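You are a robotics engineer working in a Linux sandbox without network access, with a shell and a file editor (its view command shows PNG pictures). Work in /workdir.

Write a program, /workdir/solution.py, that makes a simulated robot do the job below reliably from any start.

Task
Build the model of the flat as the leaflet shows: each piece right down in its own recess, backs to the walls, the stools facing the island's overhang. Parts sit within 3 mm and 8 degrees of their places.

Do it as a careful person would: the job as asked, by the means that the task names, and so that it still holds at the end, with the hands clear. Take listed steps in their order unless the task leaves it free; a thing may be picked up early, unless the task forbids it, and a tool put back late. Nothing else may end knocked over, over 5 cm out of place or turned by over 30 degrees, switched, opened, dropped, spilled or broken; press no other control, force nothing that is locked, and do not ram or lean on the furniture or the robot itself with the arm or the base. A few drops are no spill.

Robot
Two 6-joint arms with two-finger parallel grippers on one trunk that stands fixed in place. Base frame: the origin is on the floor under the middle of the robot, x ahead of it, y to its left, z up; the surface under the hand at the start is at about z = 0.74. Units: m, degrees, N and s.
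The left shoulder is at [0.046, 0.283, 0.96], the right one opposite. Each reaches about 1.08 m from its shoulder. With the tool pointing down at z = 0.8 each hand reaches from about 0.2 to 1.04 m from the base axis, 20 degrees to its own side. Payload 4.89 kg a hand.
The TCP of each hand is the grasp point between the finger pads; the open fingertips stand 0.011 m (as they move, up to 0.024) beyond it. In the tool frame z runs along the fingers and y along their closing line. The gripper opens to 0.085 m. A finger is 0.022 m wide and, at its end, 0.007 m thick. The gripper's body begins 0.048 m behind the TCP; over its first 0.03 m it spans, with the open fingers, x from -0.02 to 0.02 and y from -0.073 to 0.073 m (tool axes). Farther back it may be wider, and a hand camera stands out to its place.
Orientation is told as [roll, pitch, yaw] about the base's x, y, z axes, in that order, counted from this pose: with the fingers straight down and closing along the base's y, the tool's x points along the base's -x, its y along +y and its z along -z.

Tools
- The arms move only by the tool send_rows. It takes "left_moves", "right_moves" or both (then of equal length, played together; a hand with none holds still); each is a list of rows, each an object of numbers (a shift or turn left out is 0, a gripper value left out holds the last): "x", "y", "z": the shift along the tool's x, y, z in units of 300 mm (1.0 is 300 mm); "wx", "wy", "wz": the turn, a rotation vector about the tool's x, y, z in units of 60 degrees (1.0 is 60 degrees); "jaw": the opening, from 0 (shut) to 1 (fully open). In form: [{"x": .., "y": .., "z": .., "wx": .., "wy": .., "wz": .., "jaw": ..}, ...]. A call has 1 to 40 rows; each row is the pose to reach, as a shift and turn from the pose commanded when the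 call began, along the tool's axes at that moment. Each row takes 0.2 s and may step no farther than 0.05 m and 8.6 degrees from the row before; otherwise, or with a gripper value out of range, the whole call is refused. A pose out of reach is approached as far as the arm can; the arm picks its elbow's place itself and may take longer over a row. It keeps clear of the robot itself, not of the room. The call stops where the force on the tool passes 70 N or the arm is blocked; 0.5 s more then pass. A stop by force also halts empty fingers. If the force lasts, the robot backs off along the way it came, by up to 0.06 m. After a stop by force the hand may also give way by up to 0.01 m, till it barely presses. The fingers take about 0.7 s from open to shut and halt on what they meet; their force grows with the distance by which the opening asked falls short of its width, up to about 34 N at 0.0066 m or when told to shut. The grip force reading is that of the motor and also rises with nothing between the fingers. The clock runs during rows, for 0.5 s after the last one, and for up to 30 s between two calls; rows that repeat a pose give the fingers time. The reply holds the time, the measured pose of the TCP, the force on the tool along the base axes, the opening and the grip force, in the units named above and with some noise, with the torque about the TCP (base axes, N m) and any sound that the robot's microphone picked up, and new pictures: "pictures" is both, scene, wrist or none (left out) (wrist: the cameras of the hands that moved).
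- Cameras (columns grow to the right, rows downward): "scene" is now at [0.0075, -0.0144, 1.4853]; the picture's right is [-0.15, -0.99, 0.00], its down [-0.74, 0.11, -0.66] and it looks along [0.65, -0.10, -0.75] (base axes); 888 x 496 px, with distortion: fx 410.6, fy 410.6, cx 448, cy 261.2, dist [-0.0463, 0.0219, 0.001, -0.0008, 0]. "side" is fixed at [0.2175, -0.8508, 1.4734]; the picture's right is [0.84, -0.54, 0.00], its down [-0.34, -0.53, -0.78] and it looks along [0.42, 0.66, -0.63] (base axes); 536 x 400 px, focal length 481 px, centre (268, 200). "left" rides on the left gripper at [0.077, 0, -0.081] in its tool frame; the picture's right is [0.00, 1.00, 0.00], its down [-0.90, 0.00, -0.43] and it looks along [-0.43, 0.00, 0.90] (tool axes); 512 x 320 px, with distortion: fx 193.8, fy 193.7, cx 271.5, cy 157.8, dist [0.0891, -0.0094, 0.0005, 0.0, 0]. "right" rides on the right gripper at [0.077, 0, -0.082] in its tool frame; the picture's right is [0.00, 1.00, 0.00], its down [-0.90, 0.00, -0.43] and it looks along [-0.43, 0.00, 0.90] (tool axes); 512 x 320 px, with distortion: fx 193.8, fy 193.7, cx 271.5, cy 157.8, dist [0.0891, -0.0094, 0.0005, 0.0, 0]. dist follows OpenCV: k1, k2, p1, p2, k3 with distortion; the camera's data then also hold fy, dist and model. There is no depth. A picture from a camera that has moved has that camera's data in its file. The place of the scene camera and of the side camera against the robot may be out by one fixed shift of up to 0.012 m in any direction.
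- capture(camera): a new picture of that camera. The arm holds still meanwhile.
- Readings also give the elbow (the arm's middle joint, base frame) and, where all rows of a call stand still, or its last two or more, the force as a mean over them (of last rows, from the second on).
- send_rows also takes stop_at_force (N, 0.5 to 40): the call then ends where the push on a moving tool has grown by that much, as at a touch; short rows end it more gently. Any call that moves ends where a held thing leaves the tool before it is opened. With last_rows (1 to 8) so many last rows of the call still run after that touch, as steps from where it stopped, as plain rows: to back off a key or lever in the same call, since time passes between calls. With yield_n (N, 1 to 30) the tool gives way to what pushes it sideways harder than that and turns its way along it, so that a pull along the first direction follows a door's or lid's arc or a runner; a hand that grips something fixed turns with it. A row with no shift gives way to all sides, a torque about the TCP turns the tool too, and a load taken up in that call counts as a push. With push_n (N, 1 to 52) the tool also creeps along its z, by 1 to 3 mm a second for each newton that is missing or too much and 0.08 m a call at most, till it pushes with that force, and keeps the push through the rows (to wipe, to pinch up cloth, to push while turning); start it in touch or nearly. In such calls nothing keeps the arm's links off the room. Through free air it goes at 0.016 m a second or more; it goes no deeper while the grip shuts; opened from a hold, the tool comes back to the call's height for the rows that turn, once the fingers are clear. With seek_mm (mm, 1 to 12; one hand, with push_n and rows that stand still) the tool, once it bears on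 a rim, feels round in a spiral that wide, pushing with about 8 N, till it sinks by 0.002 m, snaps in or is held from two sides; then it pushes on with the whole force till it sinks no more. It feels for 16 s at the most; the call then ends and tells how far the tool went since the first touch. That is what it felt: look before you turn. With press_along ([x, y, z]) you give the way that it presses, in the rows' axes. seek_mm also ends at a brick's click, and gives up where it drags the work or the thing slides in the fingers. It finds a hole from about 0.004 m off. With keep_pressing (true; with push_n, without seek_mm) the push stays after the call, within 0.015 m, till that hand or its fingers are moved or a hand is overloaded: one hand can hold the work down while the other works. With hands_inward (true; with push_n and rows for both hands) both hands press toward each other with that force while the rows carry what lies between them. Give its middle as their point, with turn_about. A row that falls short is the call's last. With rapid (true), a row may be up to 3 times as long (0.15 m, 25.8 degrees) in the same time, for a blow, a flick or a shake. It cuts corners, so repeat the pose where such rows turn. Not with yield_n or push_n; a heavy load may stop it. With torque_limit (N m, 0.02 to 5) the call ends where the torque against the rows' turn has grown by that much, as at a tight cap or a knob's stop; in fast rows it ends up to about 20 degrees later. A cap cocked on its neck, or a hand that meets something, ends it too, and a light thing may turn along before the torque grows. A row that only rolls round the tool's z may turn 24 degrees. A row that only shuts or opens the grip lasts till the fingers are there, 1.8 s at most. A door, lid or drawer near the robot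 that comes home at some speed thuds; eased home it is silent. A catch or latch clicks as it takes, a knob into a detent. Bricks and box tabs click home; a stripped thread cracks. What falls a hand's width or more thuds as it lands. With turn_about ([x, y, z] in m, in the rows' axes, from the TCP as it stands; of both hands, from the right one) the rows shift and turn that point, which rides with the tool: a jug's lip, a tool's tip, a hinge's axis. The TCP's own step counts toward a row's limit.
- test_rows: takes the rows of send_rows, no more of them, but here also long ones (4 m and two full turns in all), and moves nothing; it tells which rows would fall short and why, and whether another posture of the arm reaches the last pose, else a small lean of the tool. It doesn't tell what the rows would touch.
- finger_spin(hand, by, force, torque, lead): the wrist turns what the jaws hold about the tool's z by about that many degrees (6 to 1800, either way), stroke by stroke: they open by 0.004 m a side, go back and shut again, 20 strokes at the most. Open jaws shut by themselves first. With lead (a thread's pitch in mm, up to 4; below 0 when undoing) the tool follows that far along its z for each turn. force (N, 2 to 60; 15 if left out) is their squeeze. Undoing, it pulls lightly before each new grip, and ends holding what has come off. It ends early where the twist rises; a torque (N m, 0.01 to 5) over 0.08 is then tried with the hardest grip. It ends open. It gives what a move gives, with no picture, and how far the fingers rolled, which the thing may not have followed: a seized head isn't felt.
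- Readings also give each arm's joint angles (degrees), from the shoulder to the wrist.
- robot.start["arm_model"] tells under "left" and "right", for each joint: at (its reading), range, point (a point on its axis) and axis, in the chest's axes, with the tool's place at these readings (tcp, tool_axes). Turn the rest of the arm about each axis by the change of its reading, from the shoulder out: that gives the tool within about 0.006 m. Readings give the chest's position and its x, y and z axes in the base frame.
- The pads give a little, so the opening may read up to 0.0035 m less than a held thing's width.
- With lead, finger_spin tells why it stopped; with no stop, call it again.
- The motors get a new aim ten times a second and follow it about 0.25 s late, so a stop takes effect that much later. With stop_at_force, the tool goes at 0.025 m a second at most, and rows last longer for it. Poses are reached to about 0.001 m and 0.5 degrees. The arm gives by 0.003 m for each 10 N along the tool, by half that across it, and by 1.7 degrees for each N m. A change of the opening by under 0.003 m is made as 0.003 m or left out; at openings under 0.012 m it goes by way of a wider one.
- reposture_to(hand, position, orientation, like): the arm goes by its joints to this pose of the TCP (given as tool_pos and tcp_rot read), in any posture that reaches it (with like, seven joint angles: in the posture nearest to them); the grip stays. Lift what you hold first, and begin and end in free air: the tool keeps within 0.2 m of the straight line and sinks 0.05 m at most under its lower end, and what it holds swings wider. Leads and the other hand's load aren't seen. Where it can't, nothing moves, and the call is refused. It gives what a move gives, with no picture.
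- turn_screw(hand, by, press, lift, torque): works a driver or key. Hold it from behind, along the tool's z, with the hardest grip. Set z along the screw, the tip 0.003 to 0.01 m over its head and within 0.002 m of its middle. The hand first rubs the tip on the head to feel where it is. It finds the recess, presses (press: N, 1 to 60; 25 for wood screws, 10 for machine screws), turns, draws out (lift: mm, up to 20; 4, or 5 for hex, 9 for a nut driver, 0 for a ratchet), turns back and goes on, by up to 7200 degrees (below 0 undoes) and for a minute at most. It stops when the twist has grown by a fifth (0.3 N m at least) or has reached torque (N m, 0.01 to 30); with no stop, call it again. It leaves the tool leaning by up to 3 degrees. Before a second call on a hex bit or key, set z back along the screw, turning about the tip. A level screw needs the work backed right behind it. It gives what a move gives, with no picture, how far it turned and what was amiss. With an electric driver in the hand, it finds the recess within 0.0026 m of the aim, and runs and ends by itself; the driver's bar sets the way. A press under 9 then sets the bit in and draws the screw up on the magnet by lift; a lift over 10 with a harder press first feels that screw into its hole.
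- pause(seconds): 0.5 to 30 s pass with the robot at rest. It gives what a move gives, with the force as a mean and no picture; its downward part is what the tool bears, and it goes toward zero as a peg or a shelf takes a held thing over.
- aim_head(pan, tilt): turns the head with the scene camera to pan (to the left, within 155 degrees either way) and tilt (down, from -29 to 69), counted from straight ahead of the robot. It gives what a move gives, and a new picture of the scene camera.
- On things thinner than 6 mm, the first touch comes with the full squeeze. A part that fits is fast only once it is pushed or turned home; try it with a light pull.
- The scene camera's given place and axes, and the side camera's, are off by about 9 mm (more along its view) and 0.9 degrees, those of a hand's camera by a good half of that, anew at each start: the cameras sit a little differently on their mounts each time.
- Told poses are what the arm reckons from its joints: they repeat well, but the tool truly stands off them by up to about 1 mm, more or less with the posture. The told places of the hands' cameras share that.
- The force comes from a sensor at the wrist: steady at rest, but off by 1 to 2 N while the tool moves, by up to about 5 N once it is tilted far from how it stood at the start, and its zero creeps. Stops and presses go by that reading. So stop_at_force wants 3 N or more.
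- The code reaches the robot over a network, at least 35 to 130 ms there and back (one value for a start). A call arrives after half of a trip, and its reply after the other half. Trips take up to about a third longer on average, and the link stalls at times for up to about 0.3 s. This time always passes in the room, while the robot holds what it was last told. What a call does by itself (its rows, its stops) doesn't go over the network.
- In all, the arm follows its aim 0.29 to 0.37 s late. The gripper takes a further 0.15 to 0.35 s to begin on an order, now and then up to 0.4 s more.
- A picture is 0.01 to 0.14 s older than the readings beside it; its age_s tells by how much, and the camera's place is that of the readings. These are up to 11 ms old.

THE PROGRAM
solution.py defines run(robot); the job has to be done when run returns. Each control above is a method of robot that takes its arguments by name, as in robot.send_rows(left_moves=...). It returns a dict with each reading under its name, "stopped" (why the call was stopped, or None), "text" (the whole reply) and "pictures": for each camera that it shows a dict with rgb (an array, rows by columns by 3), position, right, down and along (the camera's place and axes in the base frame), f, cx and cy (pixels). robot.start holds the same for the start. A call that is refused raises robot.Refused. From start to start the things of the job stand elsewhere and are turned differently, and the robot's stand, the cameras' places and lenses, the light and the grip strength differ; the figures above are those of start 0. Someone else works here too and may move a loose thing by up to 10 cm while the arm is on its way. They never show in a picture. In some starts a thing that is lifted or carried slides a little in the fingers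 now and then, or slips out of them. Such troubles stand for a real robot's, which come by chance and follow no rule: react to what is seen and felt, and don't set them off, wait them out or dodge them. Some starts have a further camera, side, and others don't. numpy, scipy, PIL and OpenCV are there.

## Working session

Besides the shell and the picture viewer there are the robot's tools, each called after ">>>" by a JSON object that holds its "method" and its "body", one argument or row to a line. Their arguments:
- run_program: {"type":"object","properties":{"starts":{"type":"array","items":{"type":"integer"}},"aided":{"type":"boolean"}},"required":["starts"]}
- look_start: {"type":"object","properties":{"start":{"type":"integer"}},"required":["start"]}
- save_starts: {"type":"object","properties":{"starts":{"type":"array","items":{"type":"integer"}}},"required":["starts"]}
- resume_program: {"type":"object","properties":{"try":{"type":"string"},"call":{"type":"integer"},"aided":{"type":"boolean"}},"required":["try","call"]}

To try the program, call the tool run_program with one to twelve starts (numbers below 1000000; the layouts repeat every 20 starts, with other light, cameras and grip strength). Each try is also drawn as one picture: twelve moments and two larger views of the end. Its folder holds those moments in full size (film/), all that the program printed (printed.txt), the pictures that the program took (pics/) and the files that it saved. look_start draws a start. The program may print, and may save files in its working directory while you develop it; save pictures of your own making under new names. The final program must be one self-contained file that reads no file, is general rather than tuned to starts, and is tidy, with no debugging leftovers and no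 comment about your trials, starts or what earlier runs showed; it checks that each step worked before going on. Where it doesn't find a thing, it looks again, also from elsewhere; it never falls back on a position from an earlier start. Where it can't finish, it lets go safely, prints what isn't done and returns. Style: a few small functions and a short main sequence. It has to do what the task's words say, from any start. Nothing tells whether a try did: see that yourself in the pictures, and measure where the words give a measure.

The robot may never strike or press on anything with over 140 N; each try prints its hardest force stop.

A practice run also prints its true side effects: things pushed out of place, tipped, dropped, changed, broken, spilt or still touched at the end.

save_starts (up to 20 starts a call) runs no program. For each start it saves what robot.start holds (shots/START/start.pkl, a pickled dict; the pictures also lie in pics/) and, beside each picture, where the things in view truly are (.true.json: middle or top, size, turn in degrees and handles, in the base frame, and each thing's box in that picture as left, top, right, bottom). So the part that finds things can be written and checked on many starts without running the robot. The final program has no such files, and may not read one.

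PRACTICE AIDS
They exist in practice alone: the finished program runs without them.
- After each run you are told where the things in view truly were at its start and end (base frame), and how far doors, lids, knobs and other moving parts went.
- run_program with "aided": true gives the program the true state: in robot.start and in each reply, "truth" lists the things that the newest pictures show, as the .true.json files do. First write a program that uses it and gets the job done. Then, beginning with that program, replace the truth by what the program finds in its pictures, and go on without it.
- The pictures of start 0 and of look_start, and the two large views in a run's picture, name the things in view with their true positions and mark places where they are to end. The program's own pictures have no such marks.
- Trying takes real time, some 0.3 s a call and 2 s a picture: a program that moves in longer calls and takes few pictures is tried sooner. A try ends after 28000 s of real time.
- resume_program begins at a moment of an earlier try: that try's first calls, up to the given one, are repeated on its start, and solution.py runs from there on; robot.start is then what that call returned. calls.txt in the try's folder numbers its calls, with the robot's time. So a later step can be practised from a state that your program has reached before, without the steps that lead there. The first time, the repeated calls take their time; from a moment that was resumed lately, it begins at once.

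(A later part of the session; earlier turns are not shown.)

```bash
cd /workdir; cat src/e_job.py | head -c 29000
```

```text
# ---------------------------------------------------------------- what stands where

@dataclass(eq=False)
class Piece:
    kind: str
    shape: Shape
    recess: np.ndarray
    racked: bool
    pose: np.ndarray = None
    placed: bool = False
    effort: int = 0


class Scene:
    """Keeps track of the things on the table, and moves the arms among them to look."""

    def __init__(self, robot):
        self.robot = robot
        self.arms = [Arm(robot, "left"), Arm(robot, "right")]
        self.pieces = [Piece(kind, SHAPES[kind], frame(x, y, 0, 0, 0, yaw), is_wall(kind)) for kind, x, y, yaw in STEPS]
        self.base, self.leaflet, self.rim, self.racks = None, None, None, []

    def seat(self, piece):
        return self.base @ piece.recess @ frame(z=-RECESS_DEPTH)

    def where(self, piece):
        return self.seat(piece) if piece.placed else piece.pose

    def things(self, but=None):
        """All that is known to stand on the table or the base, as (shape, pose)."""
        pieces = [(piece.shape, self.where(piece)) for piece in self.pieces if piece is not but and piece.pose is not None]
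        return pieces + self.racks + [(LEAFLET, self.leaflet), (STAND, self.leaflet @ frame(roll=-LEAFLET_SLOPE))]

    def bodies(self, but=None):
        return self.things(but) + [(BOARD, self.base)]

    def travel(self, arm, target, width=None, hold=2):
        if not arm.piece and arm.pose[2, 3] < HIGH - 10:
            arm.rise(HIGH - arm.pose[2, 3], 30)
        poses = plan_route(arm, target, Ground(self.bodies(arm.piece), 8), self.rim, max(arm.width, width or 0))
        arm.parked = False
        arm.follow(poses + poses[-1:] * hold, width)

    def park(self, arm):
        if not arm.parked:
            self.travel(arm, frame(330, 560 * arm.sign, 1060), hold=0)
            arm.parked = True

    def use(self, arm):
        for other in self.arms:
            if other is not arm:
                self.park(other)

    def overview(self):
        """Finds the base, the leaflet and the table's rim from the head, with both hands raised out of the way."""
        for arm in self.arms:
            arm.move(at_height(arm.pose, 1150), hold=0)
            arm.move(frame(470, 230 * arm.sign, 1220), hold=0)
        pan, down = self.robot.start["head pan, tilt"]
        for turn in (0, 15, -15, 40, -40):
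            with suppress(Trouble):
                backdrop = Backdrop(View(self.robot.aim_head(pan=pan + turn, tilt=down)["pictures"]["scene"]))
                base, gain, share = seek([backdrop], BOARD, frame(z=BASE_Z))
                note("base", coords(base), gain, share)
                if share > 0.6 and gain > 3000:
                    backdrop.add(BOARD, base)
                    behind = base @ frame(*grid(span(-200, 200, 20), span(110, 330, 20), [TABLE_Z + 4 - BASE_Z], [LEAFLET_SLOPE], [0], [0]).T)
                    self.base, self.leaflet = base, climb([backdrop], LEAFLET, behind, [10, 10, 0, 0, 0, 0])[0]
                    self.rim = backdrop.floor_points(backdrop.rays[backdrop.rim[:, 1], backdrop.rim[:, 0]], TABLE_Z)
                    return
        raise Trouble("the model's base is not to be seen")

    def calibrate(self, arm):
        """Measures a hand camera's mount, and with it the base, from four sides."""
        self.use(arm)
        for along in (90, 30, 130):
            views, point = [], carry(self.base, np.array([-along * arm.sign, -15, 0]))
            for yaw, pitch, distance in ((0, 0, 300), (-80 * arm.sign, 10, 280), (0, -15, 260), (80 * arm.sign, 15, 290)):
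                self.travel(arm, aimed_at(point, yaw, pitch, distance), 85)
                views.append(arm.look())
            mount, base, agree = fit_mount(views, self.base)
            note("mount", arm.side, coords(mount), coords(base), round(agree, 2))
            if agree > 0.65:
                arm.align(views)
                note("align", arm.side, coords(arm.camera), arm.bias)
                arm.mount, self.base, self.rim = mount, base, carry(base @ inv(self.base), self.rim)
                self.leaflet = fit_leaflet(views, self.leaflet, [(BOARD, base)])
                note("leaflet", coords(inv(base) @ self.leaflet))
                return
        raise Trouble(f"the {arm.side} hand's camera does not make out the base")

    def sight_base(self, views, others):
        """Follows the base, which slides easily. Tells whether the pictures show it well."""
        def fitted(pose):
            return fit(views, BOARD, pose, [4, 4, 0.02, 0.003, 0.003, 1], (5, 3, 2, 1.25), others)

        base, agree = fitted(self.base)
        if agree < 0.5:
            guesses = self.base @ frame(*grid(span(-120, 120, 8), span(-120, 120, 8), [0], [0], [0], span(-12, 12, 4)).T)
            guess = climb([Backdrop(view, others) for view in views], BOARD, guesses, [4, 4, 0, 0, 0, 1.5])[0]
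            base, agree = max((base, agree), fitted(guess), key=lambda result: result[1])
        note("   base", coords(base)[[0, 1, 5]], round(agree, 2))
        if agree > 0.4:
            self.base = base
        return agree > 0.4

    def sweep(self, yaw):
        """Pictures of the whole table from the hand cameras."""
        low, high = self.rim.min(0) + 140, self.rim.max(0) - 140
        points = grid(np.linspace(low[1], high[1], 5), np.linspace(low[0], high[0], 3), [TABLE_Z])[:, [1, 0, 2]]
        ground, views = Ground([(LEAFLET, self.leaflet)], 20), []
        for arm in sorted(self.arms, key=lambda arm: arm.parked):
            self.use(arm)
            for point in points[(points[:, 1] > 0) == (arm.sign > 0)][::arm.sign]:
                pose = aimed_at(point, yaw, 0, 380)
                if inside(self.rim, point) > 40 and arm.reaches(pose) and ground.gap(pose, hand_cloud(85)) > 20:
                    self.travel(arm, pose, 85)
                    views.append(arm.look())
        return views

    def survey(self, yaw=0):
        """Finds the racks and all loose pieces anew. Returns the pictures."""
        views, loose = self.sweep(yaw), [piece for piece in self.pieces if not piece.placed]
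        racked, self.racks = {piece.kind: piece for piece in loose if piece.racked}, []
        for piece in loose:
            piece.pose = None
        self.sight_base(views, self.things())
        sought = {piece: piece.shape for piece in loose if not piece.racked}
        sought.update({rack: loaded(rack, {kind: y for kind, y in slots.items() if kind in racked}) for rack, slots in RACKS.items()})
        for thing, pose in identify([Backdrop(view, self.bodies()) for view in views], sought).items():
            if thing in RACKS:
                self.racks.append((thing, pose))
                for kind in racked.keys() & RACKS[thing].keys():
                    racked[kind].pose = pose @ frame(0, RACKS[thing][kind], RACKED_Z - TABLE_Z)
            else:
                thing.pose = pose
        return views

    def look_round(self, piece):
        """Two slanting pictures of a piece, from the sides on which most of it shows; none if it is out of reach."""
        pose, others = self.where(piece), self.bodies(piece)
        middle, points = carry(pose, piece.shape.middle), carry(pose, piece.shape.skin[0][:3].T)
        yaws = np.arange(-180, 180, 20)
        hands = aimed_at(middle, yaws, -14, 225 + SIZE[piece.kind][0] / 4)
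        hands = at_height(hands, np.maximum(hands[:, 2, 3], HIGH))
        free = Ground(others, 8).gap(hands, hand_cloud(85)) > 15
        arm = max(self.arms, key=lambda arm: ((free & arm.reaches(hands)).sum() > 6, arm.stretch(self.seat(piece)[:3, 3]) < 790, not arm.parked))
        self.use(arm)
        merit = np.where(free & arm.reaches(hands), 0.0, -np.inf)
        for i, eye in enumerate((hands @ LENS)[:, :3, 3]):
            area = piece.shape.skin[2][(DIRECTIONS @ (carry(inv(pose), eye) - piece.shape.middle)).argmax()]
            hidden = np.any([shape.hides(carry(inv(at), points), carry(inv(at), eye)) for shape, at in others if norm(at[:3, 3] - middle) < 330], axis=0)
            merit[i] += np.log(1 + (area * ~hidden).sum())
        twist, views = arm.posture(hands)[1], []
        turning = np.abs(twist - arm.posture(arm.pose)[1])[:, None] + np.abs(twist[:, None] - twist)
        pairs = merit[:, None] + merit - np.abs(np.abs(wrap(yaws[:, None] - yaws)) - 100) / 20 - turning / 400
        for i in np.unravel_index(pairs.argmax(), pairs.shape) if np.isfinite(pairs.max()) else ():
            self.travel(arm, hands[i], 85)
            views.append(arm.look())
        return views

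    def sits(self, piece, pose):
        """Tells whether a piece at this pose is right down in its recess, and a wall upright, too."""
        corners = piece.shape.corners
        misses = np.abs(carry(inv(self.seat(piece)) @ pose @ frame(yaw=like_turns(piece.kind)), corners) - corners)
        note("   seat", misses.max(1)[misses.max((1, 2)).argmin()])
        limits = np.where(corners[:, 2:] == 0, [4.5, 4.5, 3], 5 if is_wall(piece.kind) else 8)
        return bool((misses < limits).all((1, 2)).any())

    def walls_near(self, piece, pose):
        """The other walls on the base that a piece at this pose, or the hand on it, may have brushed."""
        points = carry(pose, cloud([(piece.shape.low, piece.shape.high)], 20))
        return [wall for wall in self.pieces if wall.placed and is_wall(wall.kind) and wall is not piece and clearance(points, [(wall.shape, self.seat(wall))]) < 25]

    def inspect(self, piece):
        """Measures a piece from close by. Tells whether it is about where it was expected."""
        views = self.look_round(piece)
        if not views:
            piece.pose = None
            return False
        inspection = Inspection(views, piece.shape, self.bodies(piece), self.where(piece), 0.12 if piece.racked or piece.placed else 0.0)
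        seen = inspection.find()
        note("locate", piece.kind, coords(seen.pose), f"m{seen.match:.2f} a{seen.agree:.2f} g{seen.gain / (seen.area + 1):.2f}")
        note_truth(piece, seen.pose, inspection, inspection.expected)
        if not (piece.racked or self.sits(piece, seen.pose)) and BOARD.gap(carry(inv(self.base), seen.pose[:3, 3])) < 60:
            self.sight_base(views, self.things(piece) + [(piece.shape, seen.pose)])
        piece.pose = seen.pose if seen.likely() else None
        piece.placed = seen.likely() and self.sits(piece, seen.pose)
        return seen.likely() and inspection.shift(seen.pose) < 20

    def locate(self, piece):
        """Finds a piece and measures it. Where it isn't as expected, looks again, and then searches the whole table."""
        yaws = [60, -60]
        for _ in range(7):
            if piece.pose is not None:
                if self.inspect(piece):
                    return
            elif yaws:
                views = self.survey(yaws.pop())
                if piece.pose is None:
                    seen = Inspection(views, piece.shape, self.bodies()).anywhere()
                    piece.pose, piece.racked = seen.pose if seen.likely() else None, False
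        raise Lost("it is not to be found")


# ---------------------------------------------------------------- handling the pieces

def choose_grip(scene, piece):
    """The arm, the piece's pose in the hand and the opening that leave most room at the pick and at the recess; None if there is none."""
    kind, seat, options = piece.kind, scene.seat(piece), []
    length = SIZE[kind][0]
    around, placed = scene.bodies(piece), [(other.shape, scene.seat(other)) for other in scene.pieces if other.placed]
    shifts = [max(0, length / 2 - 48)] if is_wall(kind) else [0, -length / 5, length / 5] if length > 60 else [0]
    for (turn, tip), flip, like, shift, play in product(GRIPS.get(kind, [(0, 60)]), (0, 180), like_turns(kind), shifts, (14, 7)):
        width, pose = SIZE[kind][0 if turn else 1], piece.pose @ frame(yaw=like)
        opening, hand = min(85, width + play), frame(z=tip, yaw=turn + flip) @ frame(0 if turn else -shift, 0, tip_depth(width))
        room = min(clearance(carry(pose @ hand, hand_cloud(opening)), around) + play / 4, clearance(carry(seat @ hand, hand_cloud(width + 6)), placed) + 4, 8)
        for arm in scene.arms:
            ends = np.array([pose @ hand, seat @ hand])
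            if room > 2 and arm.reaches(ends).all():
                _, twist, stretch, _ = arm.posture(ends)
                strain = (np.maximum(0, stretch - 720) / 100 + (twist / 170) ** 2).sum() + 1.5 * arm.parked
                options.append((2 * room + play / 7 - strain - abs(shift) / 8 - (turn > 0), arm, pose, inv(hand), opening))
    if options:
        _, arm, piece.pose, held, opening = max(options, key=lambda option: option[0])
        return arm, held, opening


def grasp(arm, piece, held, width):
    """Brings the open hand round the piece and shuts it. Where that fails, the hand goes back the way it came."""
    start, opening, target = arm.pose, arm.width, piece.pose @ inv(held)
    arm.send(arm.path(start, target, 5) + [target], stop_at_force=6)
    reached = arm.pose
    if norm((reached - target)[:3, 3]) < 8:
        arm.grip(width - 10)
    note("shut", round(arm.width, 1), (reached - target)[:3, 3])
    if not -4.5 < arm.width - width < 2.5:
        arm.grip(opening)
        arm.move(start, stride=10, hold=0)
        raise Trouble("the fingers did not shut on it")
    arm.piece, arm.held, arm.shut_at, piece.racked = piece, inv(reached) @ piece.pose, arm.width, False


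def release(arm):
    arm.let_fall()
    arm.grip(arm.width + 9)
    arm.back_off(45)


def pick(scene, arm, piece, held, opening):
    """Takes a standing piece from above. Returns the picture of it between the fingers."""
    def above():
        return at_height(piece.pose @ inv(held), piece.pose[2, 3] + piece.shape.high[2] + 34)

    scene.use(arm)
    scene.travel(arm, above(), max(opening, 50), hold=0)
    arm.move(above(), hold=2, stride=20)
    inspection = Inspection([arm.look()], piece.shape, scene.bodies(piece))
    seen = inspection.judge(piece.pose, [2, 2, 0.2, 1.5 if is_wall(piece.kind) else 0.05, 0.05, 2], (4, 3, 2, 1.25))
    note("track", coords(inv(piece.pose) @ seen.pose), f"m{seen.match:.2f} a{seen.agree:.2f}")
    if not seen.likely() or norm((seen.pose - piece.pose)[:3, 3]) > 5:
        raise Trouble("it is no longer where it was")
    piece.pose = seen.pose
    arm.move(above(), opening)
    grasp(arm, piece, held, SIZE[piece.kind][int(abs(held[1, 1]) > 0.5)])
    view = arm.look()
    held[[0, 2], 3] = (inv(arm.pose) @ piece.pose)[[0, 2], 3]
    if is_wall(piece.kind):
        arm.held, agree = fit_held_wall(view, piece.shape, held, lifted=False)
    else:
        pose, agree = fit([view], piece.shape, arm.pose @ held, [0.5, 0.5, 0.1, 0.05, 0.05, 4 if is_table(piece.kind) else 0.5], (2, 1.5, 1.25), inspection.others)
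        arm.held = inv(arm.pose) @ pose
    note("gripped", coords(arm.held), (arm.held - held)[:3, 3], round(agree, 2))
    return view


def measure(scene, arm, grasp_view, gripped):
    """One picture gives the piece in the hand and the recess below it, which is returned."""
    piece, view = arm.piece, arm.look()
    others = scene.things(piece)
    if not is_wall(piece.kind):
        held, agree = fit_held(grasp_view, view, piece, gripped, others)
    elif view.shows(carry(arm.pose @ arm.held, wall_end(piece.shape, gripped)[3:6] - [0, 0, 3]), others).all():
        held, agree = fit_held_wall(view, piece.shape, gripped)
    else:
        held, agree = arm.held, 1.0
    note("held", coords(held @ inv(gripped)), round(agree, 2))
    if agree < 0.3:
        raise Trouble("it has shifted too far in the fingers")
    arm.held, others = held, others + [(piece.shape, arm.pose @ held)]
    if not scene.sight_base([view], others):
        raise Trouble("the base is not to be made out")
    return fit([view], BASE, scene.base, [1, 1, 0.3, 0.1, 0.1, 0.3], (1.25,), others)[0] @ piece.recess


def hover(scene, arm, height):
    """The hand pose that holds the piece level over its recess; a wall's foot then shows against the slot."""
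    _, aside, above = (inv(arm.held) @ arm.camera @ arm.mount)[:3, 3]
    return scene.base @ arm.piece.recess @ frame(0, is_wall(arm.piece.kind) * aside * min(height, 30) / above, height) @ inv(arm.held)


def insert(arm, recess):
    """Dips one corner into the recess, slides it into the recess's corner, and rights the piece while it sinks. Tells whether it went home."""
    held, (length, width) = arm.held, SIZE[arm.piece.kind]
    end = -1 if held[0, 0] > -0.5 else 1
    corner = frame(end * length / 2, width / 2, 0)
    roll, pitch = (11, 1.6) if is_wall(arm.piece.kind) else (7, np.clip(np.degrees(5.5 / length), 2, 7))

    def hand(inside_x, inside_y, z, rolled=1.0, pitched=1.0):
        return recess @ corner @ frame(-end * inside_x, -inside_y, z, -roll * rolled, end * pitch * pitched) @ inv(held @ corner)

    def height():
        return (inv(recess) @ arm.pose @ held @ corner)[2, 3]

    arm.send(arm.path(arm.pose, hand(2.5, 2.5, 9)) + [hand(2.5, 2.5, z) for z in (7, 5, 4, 3, 2, 1, 0, -1, -2, -3, -4)], stop_at_force=3)
    touch, dip = height(), 0.5 - min(width * np.sin(np.radians(roll)), length * np.sin(np.radians(pitch)))
    note("   touch", round(touch, 1), round(dip, 1))
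    if touch > 6:
        return False
    held = frame(z=-max(0, touch - dip)) @ held
    z, low = min(touch, dip) - 0.6, 2.5 - RECESS_DEPTH
    slide = [hand(inset, inset, z) for inset in (1.5, 0.5, -0.5, -1.5, -1.5)]
    sink = [hand(-1.5, -1.5, z + (low - z) * t, 1 - t) for t in (0.2, 0.4, 0.6, 0.8, 1)]
    right = [hand(-1.5, -1.5 + t, low, 0, 1 - t) for t in (0.25, 0.5, 0.75, 1)]
    if arm.send(slide + sink + right, stop_at_force=12):
        note("   jam", round(height(), 1))
        return False
    arm.send([hand(-0.7, -0.5, low - k, 0, 0) for k in range(1, 9)], stop_at_force=7)
    note("   down", round(height(), 1))
    return height() < 2 - RECESS_DEPTH


def place(scene, piece, arm, held, opening):
    """Takes a standing piece to its recess and sets it in."""
    note("grip", piece.kind, arm.side, coords(held), opening)
    grasp_view, low = pick(scene, arm, piece, held, opening), 18 if is_wall(piece.kind) else 14
    gripped = arm.held
    arm.rise(16, 6)
    for _ in range(2):
        scene.travel(arm, hover(scene, arm, low))
        measure(scene, arm, grasp_view, gripped)
        arm.move(hover(scene, arm, max(low, (arm.pose @ arm.held)[2, 3] - BASE_Z)), stride=5, hold=0)
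        arm.move(hover(scene, arm, low), stride=5, hold=2, stop_at_force=6)
        if insert(arm, measure(scene, arm, grasp_view, gripped)):
            release(arm)
            piece.placed = True
            return
        arm.rise(20, 6)
    raise Trouble("it does not go into its recess")


# ---------------------------------------------------------------- setting things right

STANCES = [frame(), frame(roll=90), frame(roll=-90), frame(roll=180), frame(pitch=90), frame(pitch=-90)]


@dataclass
class Grip:
    merit: float
    hand: np.ndarray
    width: float
    opening: float


def free_place(scene, arm, piece, grip, stance):
    """A pose on bare table, in this stance, where the hand can leave the piece and from where it can go on to its recess; None if there is none."""
    shape, others, count = piece.shape, scene.bodies(piece), 3000
    middles = RANDOM.uniform(scene.rim.min(0), scene.rim.max(0), (count, 3))
    goals = frame(*middles.T[:2], 0, 0, 0, RANDOM.uniform(0, 360, count)) @ frame(*-carry(stance, shape.middle)[:2]) @ resting(shape, stance)
    onward = np.any([(np.abs(other.stretch(middles) - 500) < 220) & (other.stretch(scene.seat(piece)[:3, 3]) < 780) for other in scene.arms], axis=0)
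    goals = goals[onward & arm.reaches(goals @ grip.hand, 1000) & arm.reaches(goals @ grip.hand @ frame(z=45))]
    goals = goals[Ground(others, 10).gap(goals @ grip.hand, hand_cloud(grip.opening)) > -1]
    points = cloud([(shape.low, shape.high)], 25)
    room = np.max([margin * (Ground(others, margin).gap(goals, points) > -1) for margin in (20, 35, 50, 70, 90)], axis=0)
    room = np.minimum(room, 2 * inside(scene.rim, carry(goals, shape.corners)).min(1) - 80)
    hands, start = goals @ grip.hand, arm.pose if arm.piece else piece.pose @ grip.hand
    cost = norm((hands - start)[:, :3, 3], axis=1) + np.abs(arm.posture(hands)[1] - arm.posture(start)[1]) - 250 * np.log(np.maximum(room, 1))
    return goals[room > 10][cost[room > 10].argmin()] if (room > 10).any() else None


def set_down(scene, arm, goal):
    """Carries the held piece to the goal, lowers it till it touches and lets go."""
    arm.rise(16, 6)
    scene.travel(arm, goal @ inv(arm.held))
    arm.move(frame(z=14) @ goal @ inv(arm.held), stride=5, hold=0, stop_at_force=6)
    arm.send([frame(z=z) @ goal @ inv(arm.held) for z in span(-8, 12, 1.25)[::-1]], stop_at_force=4)
    note("   set down", coords(arm.pose @ arm.held))
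    release(arm)


def grips(shape, situations, play=12):
    """Grips on a shape, the best first. In each situation, a pose of the shape with the ground round it, the hand points downward and is clear."""
    poses, count, found = np.array([pose for pose, _ in situations]), 12000, []
    for axis in np.flatnonzero(shape.high - shape.low < 81):
        width, tips = (shape.high - shape.low)[axis], RANDOM.uniform(shape.low - 3, shape.high + 3, (count, 3))
        tips[:, axis], opening = shape.middle[axis], min(85, width + play)
        across = (frame(yaw=90), frame(), frame(roll=90))[axis] @ frame(pitch=RANDOM.uniform(0, 360, count), yaw=RANDOM.choice([0, 180], count))
        hands = frame(*tips.T) @ across @ frame(z=tip_depth(width))
        hands = hands[tilt(poses[:, None] @ hands).max(0) < 70]
        pads = carry(hands, grid([1.3 - width / 2, width / 2 - 1.3], span(-10, 10, 2.5), span(1, 25, 2.5) - tip_depth(width))[:, [1, 0, 2]])
        touch = np.any([((pads >= low) & (pads <= high)).all(2) for low, high in shape.bounds], axis=0)
        area = 6.25 * np.logical_and(*np.split(touch, 2, axis=1)).sum(1)
        merit = np.log(np.clip(area, 1, 250)) - np.square(tilt(poses[:, None] @ hands) / 50).sum(0) - norm(hands[:, :3, 3] - shape.middle, axis=1) / 150
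        best, wide = np.flatnonzero(area > 25), hand_cloud(opening)
        points = np.vstack([hand_cloud(width + 3), wide, *(wide[::3] + [0, 0, back] for back in (20, 45, 80, 120))])
        for some in (points[::9], points):
            for pose, ground in situations:
                best = best[ground.gap(pose @ hands[best], some) > 1]
            best = best[np.argsort(-merit[best])[:1500]]
        best = best[in_parts(lambda part: shape.gap(carry(part, points)).min(1), hands[best], 100) > 1]
        found += [Grip(merit[i], hands[i], width, opening) for i in best]
    return sorted(found, key=lambda grip: -grip.merit)


def take(scene, arm, piece, grip):
    """Takes a piece in any attitude, coming in along the fingers."""
    scene.travel(arm, piece.pose @ grip.hand @ frame(z=120), grip.opening, hold=0)
    arm.move(piece.pose @ grip.hand @ frame(z=120), stride=15, hold=0)
    arm.move(piece.pose @ grip.hand @ frame(z=45), stride=5, hold=1, stop_at_force=8)
    grasp(arm, piece, inv(grip.hand), grip.width)


def turn_over(scene, piece, stance, ground, play):
    """Moves a piece to a free place and leaves it in this stance. Tells whether one hand could do that."""
    found = grips(piece.shape, [(piece.pose, ground), (resting(piece.shape, stance), Ground([], 0))], play)
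    options = [(grip, arm) for grip in found[:600] for arm in scene.arms if arm.reaches(piece.pose @ grip.hand @ frame(z=[0, 120]), 950).all()]
    for grip, arm in sorted(options, key=lambda option: 0.3 * option[1].parked - option[0].merit)[:12]:
        goal = free_place(scene, arm, piece, grip, stance)
        if goal is not None:
            note("turn", piece.kind, arm.side, round(grip.merit, 2), "hand", coords(piece.pose @ grip.hand), "to", coords(goal @ grip.hand), grip.width, play)
            scene.use(arm)
            take(scene, arm, piece, grip)
            set_down(scene, arm, goal)
            return True
    return False


def meeting(scene, piece, left, right, ground):
    """A pose of the piece, low over the table, at which both hands have these grips and lean apart alike; None if there is none."""
    up, side = unit(left.hand[:3, 2] + right.hand[:3, 2]), unit(left.hand[:3, 2] - right.hand[:3, 2])
    attitude = np.eye(4)
    attitude[:3, :3] = np.cross(side, up), side, up
    poses = frame(*grid(span(440, 680, 30), span(-120, 120, 40), [900]).T) @ attitude @ frame(*-piece.shape.middle)
    points = np.vstack([cloud([(piece.shape.low, piece.shape.high)], 15), carry(left.hand, hand_cloud(85)), carry(right.hand, hand_cloud(85))])
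    poses = frame(z=25 - ground.gap(poses, points)) @ poses
    poses = poses[np.all([arm.reaches(poses @ grip.hand @ frame(z=back)) for arm, grip in zip(scene.arms, (left, right)) for back in (0, 120)], axis=0)]
    middles = carry(poses, piece.shape.middle)
    return poses[np.argmax(np.minimum(inside(scene.rim, middles), 150) - middles[:, 2] - np.abs(middles[:, 1]) / 5)] if len(poses) else None


def hand_over(scene, piece, ground, play):
    """Stands a long piece up: one hand lifts it as it lies, and the other takes it from there by its top. Tells whether there was a way."""
    firsts = grips(piece.shape, [(piece.pose, ground)], play)
    firsts = [grip for grip in firsts if grip.merit > 3.5 and any(arm.reaches(piece.pose @ grip.hand @ frame(z=[0, 120]), 950).all() for arm in scene.arms)]
    seconds = [grip for grip in grips(piece.shape, [(frame(z=TABLE_Z), Ground([], 0))], 30) if grip.merit > 3.5]
    firsts, seconds = firsts[::1 + len(firsts) // 150], seconds[::1 + len(seconds) // 150]
    pairs = [(a, b, np.degrees(np.arccos(np.clip(a.hand[:3, 2] @ b.hand[:3, 2], -1, 1)))) for a in firsts for b in seconds]
    pairs = sorted((pair for pair in pairs if 60 < pair[2] < 115), key=lambda pair: (pair[2] / 80) ** 2 - pair[0].merit - pair[1].merit)
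    bodies = {grip.width: Shape(hand_parts(min(85, grip.width + 12)) + hand_parts(grip.width) + CAMERA_AND_WRIST, 99) for grip in firsts}
    clouds = {grip.width: np.vstack([hand_cloud(grip.opening), hand_cloud(grip.width)]) for grip in seconds}
    around = Ground(scene.bodies(piece), 20)
    for a, b, _ in pairs[:6000]:
        local, points = inv(a.hand) @ b.hand, clouds[b.width]
        if bodies[a.width].hides(carry(local, points), carry(local, points + [0, 0, 60]), 10).any():
            continue
        for giver, taker in (scene.arms, scene.arms[::-1]):
            pose = meeting(scene, piece, *(a, b)[::giver.sign], around) if giver.reaches(piece.pose @ a.hand @ frame(z=[0, 120]), 950).all() else None
            if pose is None:
                continue
            note("hand over", giver.side, round(a.merit, 1), round(b.merit, 1), a.width, coords(piece.pose @ a.hand), coords(pose @ a.hand), coords(pose @ b.hand))
            scene.use(giver)
            take(scene, giver, piece, a)
            giver.rise(16, 6)
            scene.travel(giver, pose @ inv(giver.held), hold=0)
            giver.move(pose @ inv(giver.held), stride=8, hold=2)
            piece.pose = giver.pose @ giver.held
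            take(scene, taker, piece, b)
            release(giver)
            giver.back_off(60)
            put_down(scene, taker)
            return True
    return False


def drag(scene, piece):
    """Presses the shut fingers on a piece and draws it some way to where it has more room."""
    shape, others = piece.shape, scene.bodies(piece)
    ground, points = Ground(others, 0), cloud([(shape.low, shape.high)], 8)
    middle = carry(piece.pose, shape.middle)
    spots = middle + np.insert(RANDOM.normal(size=(40, 2)) * np.linspace(0, 22, 40)[:, None], 2, 150, 1)
    spots[:, 2] -= 300 * shape.entries(carry(inv(piece.pose), spots), carry(inv(piece.pose), spots - [0, 0, 300])).min(1)
    options = []
    for heading in span(0, 350, 10):
        shifts = frame(yaw=heading) @ frame(x=span(0, 200, 5)) @ frame(yaw=-heading)
        gaps = ground.gap(shifts @ piece.pose, points)
        clear = (gaps > min(gaps[0], 0) - 3) & (inside(scene.rim, carry(shifts, middle)) > 70)
        shifts = shifts[:np.argmin(np.r_[clear, False])]
        if len(shifts) > 3:
            room = [min(30, clearance(carry(shift @ piece.pose, points[::3]), others)) - i / 5 for i, shift in enumerate(shifts)]
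            options.append((max(room) + len(shifts) / 10 + RANDOM.normal(0, 2), shifts[:np.clip(np.argmax(room) + 1, 4, 17)]))
    around, hand = Ground(others, 3), hand_cloud(0)
    for _, shifts in sorted(options, key=lambda option: -option[0]):
        for spot, arm in product(spots[spots[:, 2] > TABLE_Z], sorted(scene.arms, key=lambda arm: arm.parked)):
            hands = shifts[:, None] @ frame(*spot[:2], spot[2] + tip_depth(0), 0, 0, span(0, 330, 30))
            free = arm.reaches(hands).all(0) & (around.gap(hands, hand) > -1).all(0)
```

```bash
cd /workdir; sed -n '/^def drag/,$p' src/e_job.py; cat src/f_main.py src/y_spy.py src/z_drop.py; cat dev/nt dev/go; cat dev/ld.py
```

```text
def drag(scene, piece):
    """Presses the shut fingers on a piece and draws it some way to where it has more room."""
    shape, others = piece.shape, scene.bodies(piece)
    ground, points = Ground(others, 0), cloud([(shape.low, shape.high)], 8)
    middle = carry(piece.pose, shape.middle)
    spots = middle + np.insert(RANDOM.normal(size=(40, 2)) * np.linspace(0, 22, 40)[:, None], 2, 150, 1)
    spots[:, 2] -= 300 * shape.entries(carry(inv(piece.pose), spots), carry(inv(piece.pose), spots - [0, 0, 300])).min(1)
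    options = []
    for heading in span(0, 350, 10):
        shifts = frame(yaw=heading) @ frame(x=span(0, 200, 5)) @ frame(yaw=-heading)
        gaps = ground.gap(shifts @ piece.pose, points)
        clear = (gaps > min(gaps[0], 0) - 3) & (inside(scene.rim, carry(shifts, middle)) > 70)
        shifts = shifts[:np.argmin(np.r_[clear, False])]
        if len(shifts) > 3:
            room = [min(30, clearance(carry(shift @ piece.pose, points[::3]), others)) - i / 5 for i, shift in enumerate(shifts)]
            options.append((max(room) + len(shifts) / 10 + RANDOM.normal(0, 2), shifts[:np.clip(np.argmax(room) + 1, 4, 17)]))
    around, hand = Ground(others, 3), hand_cloud(0)
    for _, shifts in sorted(options, key=lambda option: -option[0]):
        for spot, arm in product(spots[spots[:, 2] > TABLE_Z], sorted(scene.arms, key=lambda arm: arm.parked)):
            hands = shifts[:, None] @ frame(*spot[:2], spot[2] + tip_depth(0), 0, 0, span(0, 330, 30))
            free = arm.reaches(hands).all(0) & (around.gap(hands, hand) > -1).all(0)
            if free.any():
                hands = hands[:, np.argmin(np.abs(arm.posture(hands[0])[1]) + 999 * ~free)]
                note("drag", piece.kind, arm.side, coords(hands[0]), (hands[-1] - hands[0])[:2, 3])
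                scene.use(arm)
                scene.travel(arm, frame(z=50) @ hands[0], 0, hold=0)
                arm.move(frame(z=20) @ hands[0], stride=10, hold=0, stop_at_force=6)
                arm.send([frame(z=z) @ hands[0] for z in span(-10, 18, 2)[::-1]], stop_at_force=4)
                arm.send([shift @ arm.pose for shift in np.repeat(shifts, 2, 0)], push_n=5)
                arm.rise(40)
                piece.pose, piece.racked = shifts[-1] @ piece.pose, False
                return
    raise Trouble("no grip on it is free")


def set_right(scene, piece):
    """Stands up a piece that lies, leans or is out of reach; failing that, turns it part way, or at least moves it clear of the rest."""
    stances = STANCES[1:3] if is_wall(piece.kind) else [STANCES[i] for i in (4, 5, 1, 2)]
    for margin, play in ((2, 12), (0, 6), (-3, 5)):
        ground = Ground(scene.bodies(piece), margin)
        if turn_over(scene, piece, STANCES[0], ground, play) or play == 12 and SIZE[piece.kind][0] > 60 and hand_over(scene, piece, ground, play):
            return
        if any(turn_over(scene, piece, stance, ground, play) for stance in stances):
            return
    drag(scene, piece)


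def put_down(scene, arm):
    """Leaves the held piece on a free place, upright if the grip allows."""
    scene.use(arm)
    for stance in STANCES:
        goal = free_place(scene, arm, arm.piece, Grip(0, inv(arm.held), arm.width, min(85, arm.width + 12)), stance)
        if goal is not None:
            return set_down(scene, arm, goal)
    raise Trouble("there is no room to put it down")


def free_hands(scene):
    """Puts down whatever a hand still holds: on a free place or, failing that, straight below."""
    for arm in scene.arms:
        with suppress(Trouble):
            if arm.piece:
                put_down(scene, arm)
        with suppress(Trouble):
            if arm.piece:
                drop = carry(arm.pose @ arm.held, arm.piece.shape.corners)[:, 2].min() - TABLE_Z + 5
                arm.send(arm.path(arm.pose, frame(z=-drop) @ arm.pose, max(4, drop / 38)), stop_at_force=4)
                release(arm)


def advance(scene, piece, failures):
    """Does the next thing that a piece needs. After several failures in a row it tries another way."""
    upright = tilt(piece.pose) < 8
    grip = choose_grip(scene, piece) if upright and failures % 3 < 2 else None
    if grip:
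        place(scene, piece, *grip)
    elif failures % 3 < 2 or tilt(piece.pose) < 40:
        set_right(scene, piece)
    else:
        drag(scene, piece)


def build(scene, piece):
    """Looks at a piece and works on it till it is seen to sit in its recess. Walls that it may have brushed are seen to again."""
    brushed, failures, handled = set(), 0, False
    while piece.effort < 30:
        try:
            scene.locate(piece)
            close = scene.walls_near(piece, piece.pose)
            brushed.update(close + scene.walls_near(piece, scene.seat(piece)) if handled else ())
            while brushed and (piece.placed or not close):
                build(scene, brushed.pop())
            if piece.placed:
                return
            handled, piece.effort = True, piece.effort + 1
            advance(scene, piece, failures)
            failures = 0
        except Trouble as trouble:
            note(f"TROUBLE {piece.kind}: {trouble}")
            free_hands(scene)
            failures, piece.effort = failures + 1, piece.effort + 1
            if isinstance(trouble, Lost):
                break
    piece.placed = False
def run(robot):
    scene = Scene(robot)
    try:
        scene.overview()
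        for arm in scene.arms:
            scene.calibrate(arm)
        scene.survey()
        for piece in scene.pieces:
            build(scene, piece)
    except Trouble as trouble:
        print("Stopped:", trouble)
    for arm in scene.arms:
        with suppress(Trouble):
            if scene.base is not None:
                scene.park(arm)
    missing = [piece.kind for piece in scene.pieces if not piece.placed]
    print("Not in place: " + ", ".join(missing) if missing else "All pieces sit in their recesses.")



import pickle, time, traceback, warnings, resource
warnings.simplefilter('ignore')
np.set_printoptions(suppress=True, linewidth=220, precision=1)
TRUTHS, LAST, NOTES, EVENTS, FILES = [], {}, [], [], {}
def write(line):
    NOTES.append(line)
    if FILES: FILES['notes'].write(line + '\n'); FILES['notes'].flush()
def note(*a): write(f"{LAST.get('time',0):6.1f} " + ' '.join(map(str, a)))
_calibrate, MOUNTS = Scene.calibrate, ({}, {}, {})
def calibrate(self, arm):
    _calibrate(self, arm)
    for table, value in zip(MOUNTS, (arm.mount, self.base, arm.camera)): table[arm.side] = value
    pickle.dump(MOUNTS, open('mounts.pkl', 'wb')); pickle.dump(self.leaflet, open('leaflet.pkl', 'wb'))
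Scene.calibrate = calibrate
def true_kind(name): return name.replace('model ', '').replace(' model', '')
def note_truth(piece, pose, inspection, expected):
    names = {id(s): k for k, s in [*SHAPES.items(), ('board', BOARD), ('leaflet', LEAFLET), ('stand', STAND), *zip(('rack0', 'rack1'), RACKS)]}
    EVENTS.append(dict(kind=piece.kind, pose=pose, expected=expected, placed=piece.placed, pics=[len(TRUTHS) - 2, len(TRUTHS) - 1], others=[(names[id(s)], p) for s, p in inspection.others]))
    T = [t for e in TRUTHS[-2:] for t in e or [] if true_kind(t['name']) == piece.kind]
    if T:
        c = carry(pose, piece.shape.middle); t = min(T, key=lambda t: norm(np.array(t['centre']) * 1000 - c)); EVENTS[-1]['truth'] = t
        note('   truth', c - np.array(t['centre']) * 1000, 'yaw', round(wrap(coords(pose)[5] - t['yaw'])), 'tilt', round(tilt(pose)), t.get('tilt', 0))
    if FILES: pickle.dump(EVENTS, open('events.pkl', 'wb'))
_follow = Arm.follow
def follow(self, poses, width=None, **options):
    try: _follow(self, poses, width, **options)
    except Trouble as t:
        if 'short' in str(t): note('      short: at', coords(self.pose), 'end', coords(poses[-1]), LAST[self.side + '_joint angles'], LAST['text'][:120].replace('\n', ' '))
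        raise
Arm.follow = follow
class Spy:
    def __init__(s, robot): s.r = robot; s.start = robot.start; s.Refused = robot.Refused; LAST.update(robot.start)
    def __getattr__(s, name):
        def call(**k):
            r = getattr(s.r, name)(**k)
            if name in ('capture', 'aim_head'):
                cam = k.get('camera', 'scene'); TRUTHS.append(r.get('truth'))
                pickle.dump(dict(cam=cam, pic=r['pictures'][cam], truth=r.get('truth'), state={q: v for q, v in LAST.items() if q not in ('pictures', 'truth', 'arm_model', 'text')}), FILES['log']); FILES['log'].flush()
                write(f'        pic {len(TRUTHS) - 1}')
            if name not in ('capture', 'test_rows'):
                LAST.update(r)
                side = 'left' if 'left_moves' in k else 'right'
                if r['stopped']: note('      stop', r['stopped'][:170], r[side + '_ft_force'])
            return r
        return call
def spied(main):
    def run(robot):
        t = time.process_time(); FILES.update(notes=open('notes.txt', 'w'), log=open('log.pks', 'wb'))
        try: main(Spy(robot))
        except Exception:
            write(traceback.format_exc()); print(traceback.format_exc()[-700:])
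        finally:
            print('cpu', round(time.process_time() - t), 'MB', resource.getrusage(0).ru_maxrss // 1024, 'troubles', sum('TROUBLE' in n for n in NOTES))
    return run
DEV = np.random.default_rng()
_travel, _build, PLAN = Scene.travel, build, {}
def travel(self, arm, target, width=None, hold=2):
    if arm.piece and PLAN.get('left', 0) > 0 and DEV.random() < PLAN['p']:
        PLAN['left'] -= 1; PLAN['p'] = 0.15
        poses = plan_route(arm, target, Ground(self.bodies(arm.piece), 8), self.rim, arm.width); k = int(DEV.integers(0, len(poses)))
        arm.follow(poses[:k]); w = arm.width; piece = arm.piece; arm.piece = None
        arm.send((poses[k:] + poses[-1:] * 3)[:3], w + 7)
        piece.pose = arm.pose @ arm.held; note('DROP', piece.kind, coords(piece.pose), k, len(poses))
        arm.grip(w + 12)
        raise Trouble('dropped')
    _travel(self, arm, target, width, hold)
Scene.travel = travel
SEEN = set()
def build(scene, piece):
    first = id(piece) not in SEEN; SEEN.add(id(piece))
    if first: PLAN.update(left=2, p=0.55 if is_wall(piece.kind) else 0.25)
    _build(scene, piece)
    if first: note('RESULT', piece.kind, piece.placed)
run = spied(run)
#!/bin/bash
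# notes of a run between two times, compact
awk -v a=${2:-0} -v b=${3:-99999} '/^ *pic/{p=$2; next} ($1+0>=a && $1+0<=b && $2!="best"){gsub(/the force on the tool changed by as much as was asked.*as far along as[^[]*/,"force "); gsub(/ +/," "); print "p" p, substr($0,1,150)}' /workdir/runs/$1/notes.txt
#!/bin/bash
# runs a script from stdin with the dev helpers loaded
cd /workdir; (echo "import sys; sys.path.insert(0,'/workdir/dev')"; echo "from ld import *"; cat) > /tmp/go_$$.py; python /tmp/go_$$.py "$@"; rm /tmp/go_$$.py
import sys; sys.path.insert(0,'/workdir/dev')
from vis import *
import pickle,re,time,os,solution
NAMED={**SHAPES,'board':BOARD,'leaflet':LEAFLET,'stand':STAND,**dict(zip(('rack0','rack1'),RACKS))}
def stream(path):
    f=open(path,'rb'); out=[]
    while True:
        try: out.append(pickle.load(f))
        except Exception: return out
def load(run):
    d=f'/workdir/runs/{run}/'
    L=pickle.load(open(d+'log.pkl','rb')) if os.path.exists(d+'log.pkl') else stream(d+'log.pks'); E=pickle.load(open(d+'events.pkl','rb'))
    if os.path.exists(d+'mounts.pkl'): M,B,C=pickle.load(open(d+'mounts.pkl','rb'))
    else:
        M={};C={};B={};pic=0
        for l in open(d+'notes.txt'):
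            w=l.split()
            if w[0]=='pic': pic=int(w[1])
            a=[np.array(x.split(),float) for x in re.findall(r'\[(.*?)\]',l)] if w[1] in('mount','align') else None
            if w[1]=='mount': M[w[2]],B[w[2]],_=fit_mount([View(L[i]['pic']) for i in range(pic-3,pic+1)],frame(*a[1]))
            if w[1]=='align': C[w[2]]=frame(*a[0])
        pickle.dump((M,B,C),open(d+'mounts.pkl','wb'))
    def view(i):
        e=L[i]; sd=e['cam']; v=View(e['pic'],M.get(sd,np.eye(4)))
        if sd in C:
            v.hand=v.told@inv(C[sd]); v.covers=[(Shape(hand_parts(e['state'][sd+'_gripper_width']*1000),50),v.hand)]
        return v
    for e in E: e['others']=[(NAMED[n],p) for n,p in e['others']]
    return L,view,E,B
def crop(v,point,items,half=(45,70),s=4,gamma=0.7):
    im=overlay(v,items,s,None,gamma,flip=False); u,w=v.pixels(carry(inv(v.pose),np.array(point,float)))
    im=np.pad(im,((half[0]*s*4,)*2,(half[1]*s*4,)*2,(0,0))); u=int(np.clip(u,0,511)*s)+half[1]*s*4; w=int(np.clip(w,0,319)*s)+half[0]*s*4
    return np.ascontiguousarray(im[w-half[0]*s:w+half[0]*s,u-half[1]*s:u+half[1]*s][::-1,::-1])
solution.note=lambda *a:None
```

```bash
cd /workdir; ls runs/019_start27 | head -20; grep -n -i "sofa\|small table\|Not in" runs/019_start27/printed.txt | cut -c1-200 | head -80
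```

```text
calls.txt
events.pkl
film
film.png
leaflet.pkl
log.pks
mounts.pkl
notes.txt
pics
printed.txt
solution.py
1:Not in place: sofa
```

```bash
cd /workdir; dev/nt 019_start27 | grep -n -i "sofa\|small table\|RESULT\|TROUBLE\|DROP" | cut -c1-170 | head -120
```

```text
13:p23  100.2 found sofa [261. 87. -90.] 3891 0.79
17:p23  100.2 found small table [ 374. -354. -164.] 1733 0.82
42:p31  174.1 RESULT fridge unit True
65:p39  234.9 RESULT hob unit True
89:p47  285.0 RESULT island True
112:p55  340.3 RESULT stool True
136:p63  391.3 RESULT stool True
137:p65  411.4 locate sofa [258.9 87.2 740. -0. -0. -90.2] m0.84 a0.87 g0.84
141:p65  411.4 TROUBLE sofa: no grip on it is free
142:p67  436.1 locate sofa [259. 87.2 740. -0. -0. -90.2] m0.84 a0.87 g0.84
146:p67  436.1 TROUBLE sofa: no grip on it is free
147:p69  459.8 locate sofa [259.1 87.1 740. -0. 0. -90.3] m0.84 a0.85 g0.84
151:p69  459.8 TROUBLE sofa: no grip on it is free
152:p71  484.1 locate sofa [259.1 87.1 740. -0. 0. -90.2] m0.84 a0.89 g0.84
156:p71  484.1 TROUBLE sofa: no grip on it is free
157:p73  507.6 locate sofa [259.1 87.2 740. -0. 0. -90.3] m0.84 a0.88 g0.84
161:p73  507.6 TROUBLE sofa: no grip on it is free
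162:p75  531.4 locate sofa [258.9 87.1 740. -0. 0. -90.2] m0.84 a0.84 g0.84
166:p75  531.4 TROUBLE sofa: no grip on it is free
167:p77  555.2 locate sofa [259.1 87.3 740. -0. -0. -90.2] m0.84 a0.90 g0.84
171:p77  555.2 TROUBLE sofa: no grip on it is free
172:p79  579.2 locate sofa [259.1 87.1 740. -0. 0. -90.2] m0.84 a0.89 g0.84
176:p79  579.2 TROUBLE sofa: no grip on it is free
177:p81  604.1 locate sofa [258.9 87.2 740. -0. 0. -90.2] m0.84 a0.86 g0.84
181:p81  604.1 TROUBLE sofa: no grip on it is free
182:p83  628.1 locate sofa [258.9 87.2 740. -0. 0. -90.3] m0.84 a0.89 g0.84
186:p83  628.1 TROUBLE sofa: no grip on it is free
187:p85  651.9 locate sofa [259.1 87.1 740. -0. -0. -90.3] m0.84 a0.86 g0.84
191:p85  651.9 TROUBLE sofa: no grip on it is free
192:p87  677.2 locate sofa [258.9 87.1 740. -0. -0. -90.2] m0.84 a0.89 g0.84
196:p87  677.2 TROUBLE sofa: no grip on it is free
197:p89  700.7 locate sofa [258.9 87.1 740. -0. -0. -90.2] m0.84 a0.87 g0.84
201:p89  700.7 TROUBLE sofa: no grip on it is free
202:p91  723.7 locate sofa [259. 87. 740. -0. -0. -90.2] m0.84 a0.85 g0.84
206:p91  723.7 TROUBLE sofa: no grip on it is free
207:p93  745.7 locate sofa [259. 86.9 740. -0. -0. -90.2] m0.84 a0.88 g0.84
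211:p93  745.7 TROUBLE sofa: no grip on it is free
212:p93  745.7 RESULT sofa False
235:p101  808.3 RESULT tv unit True
236:p103  820.9 locate small table [ 374.7 -353.7 740. -0. -0. -166.9] m0.89 a0.80 g0.89
241:p103  820.9 grip small table right [ -0. -0. -37.5 0. 0. -180. ] 36.0
255:p109  865.9 locate small table [518. -22.5 754. -0. 0. -90.9] m0.93 a0.76 g0.52
259:p109  865.9 RESULT small table True
281:p117  915.8 RESULT large table True
289:p121  943.9 DROP panelled wall [651.9 99. 778.9 0.5 0.2 -95.9] 11 29
290:p121  945.3 TROUBLE panelled wall: dropped
304:p125  991.3 TROUBLE panelled wall: the right arm fell short
342:p137 1112.3 RESULT panelled wall True
350:p141 1140.1 DROP marble wall [ 563.3 -471.5 778.7 -0.1 0.2 -96.6] 1 23
351:p141 1141.5 TROUBLE marble wall: dropped
376:p151 1205.0 RESULT marble wall True
400:p161 1274.2 RESULT blue wall True
424:p171 1342.4 RESULT window wall True
432:p175 1373.2 DROP balcony wall [533.2 76.6 826.5 -0.1 0.3 6.5] 24 31
433:p175 1374.5 TROUBLE balcony wall: dropped
477:p191 1509.8 RESULT balcony wall True
498:p201 1580.3 RESULT brown wall True
506:p205 1610.1 DROP cream wall [415.9 159.9 778.6 0.1 -0.2 86.4] 17 42
507:p205 1611.4 TROUBLE cream wall: dropped
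538:p217 1684.8 RESULT cream wall True
```

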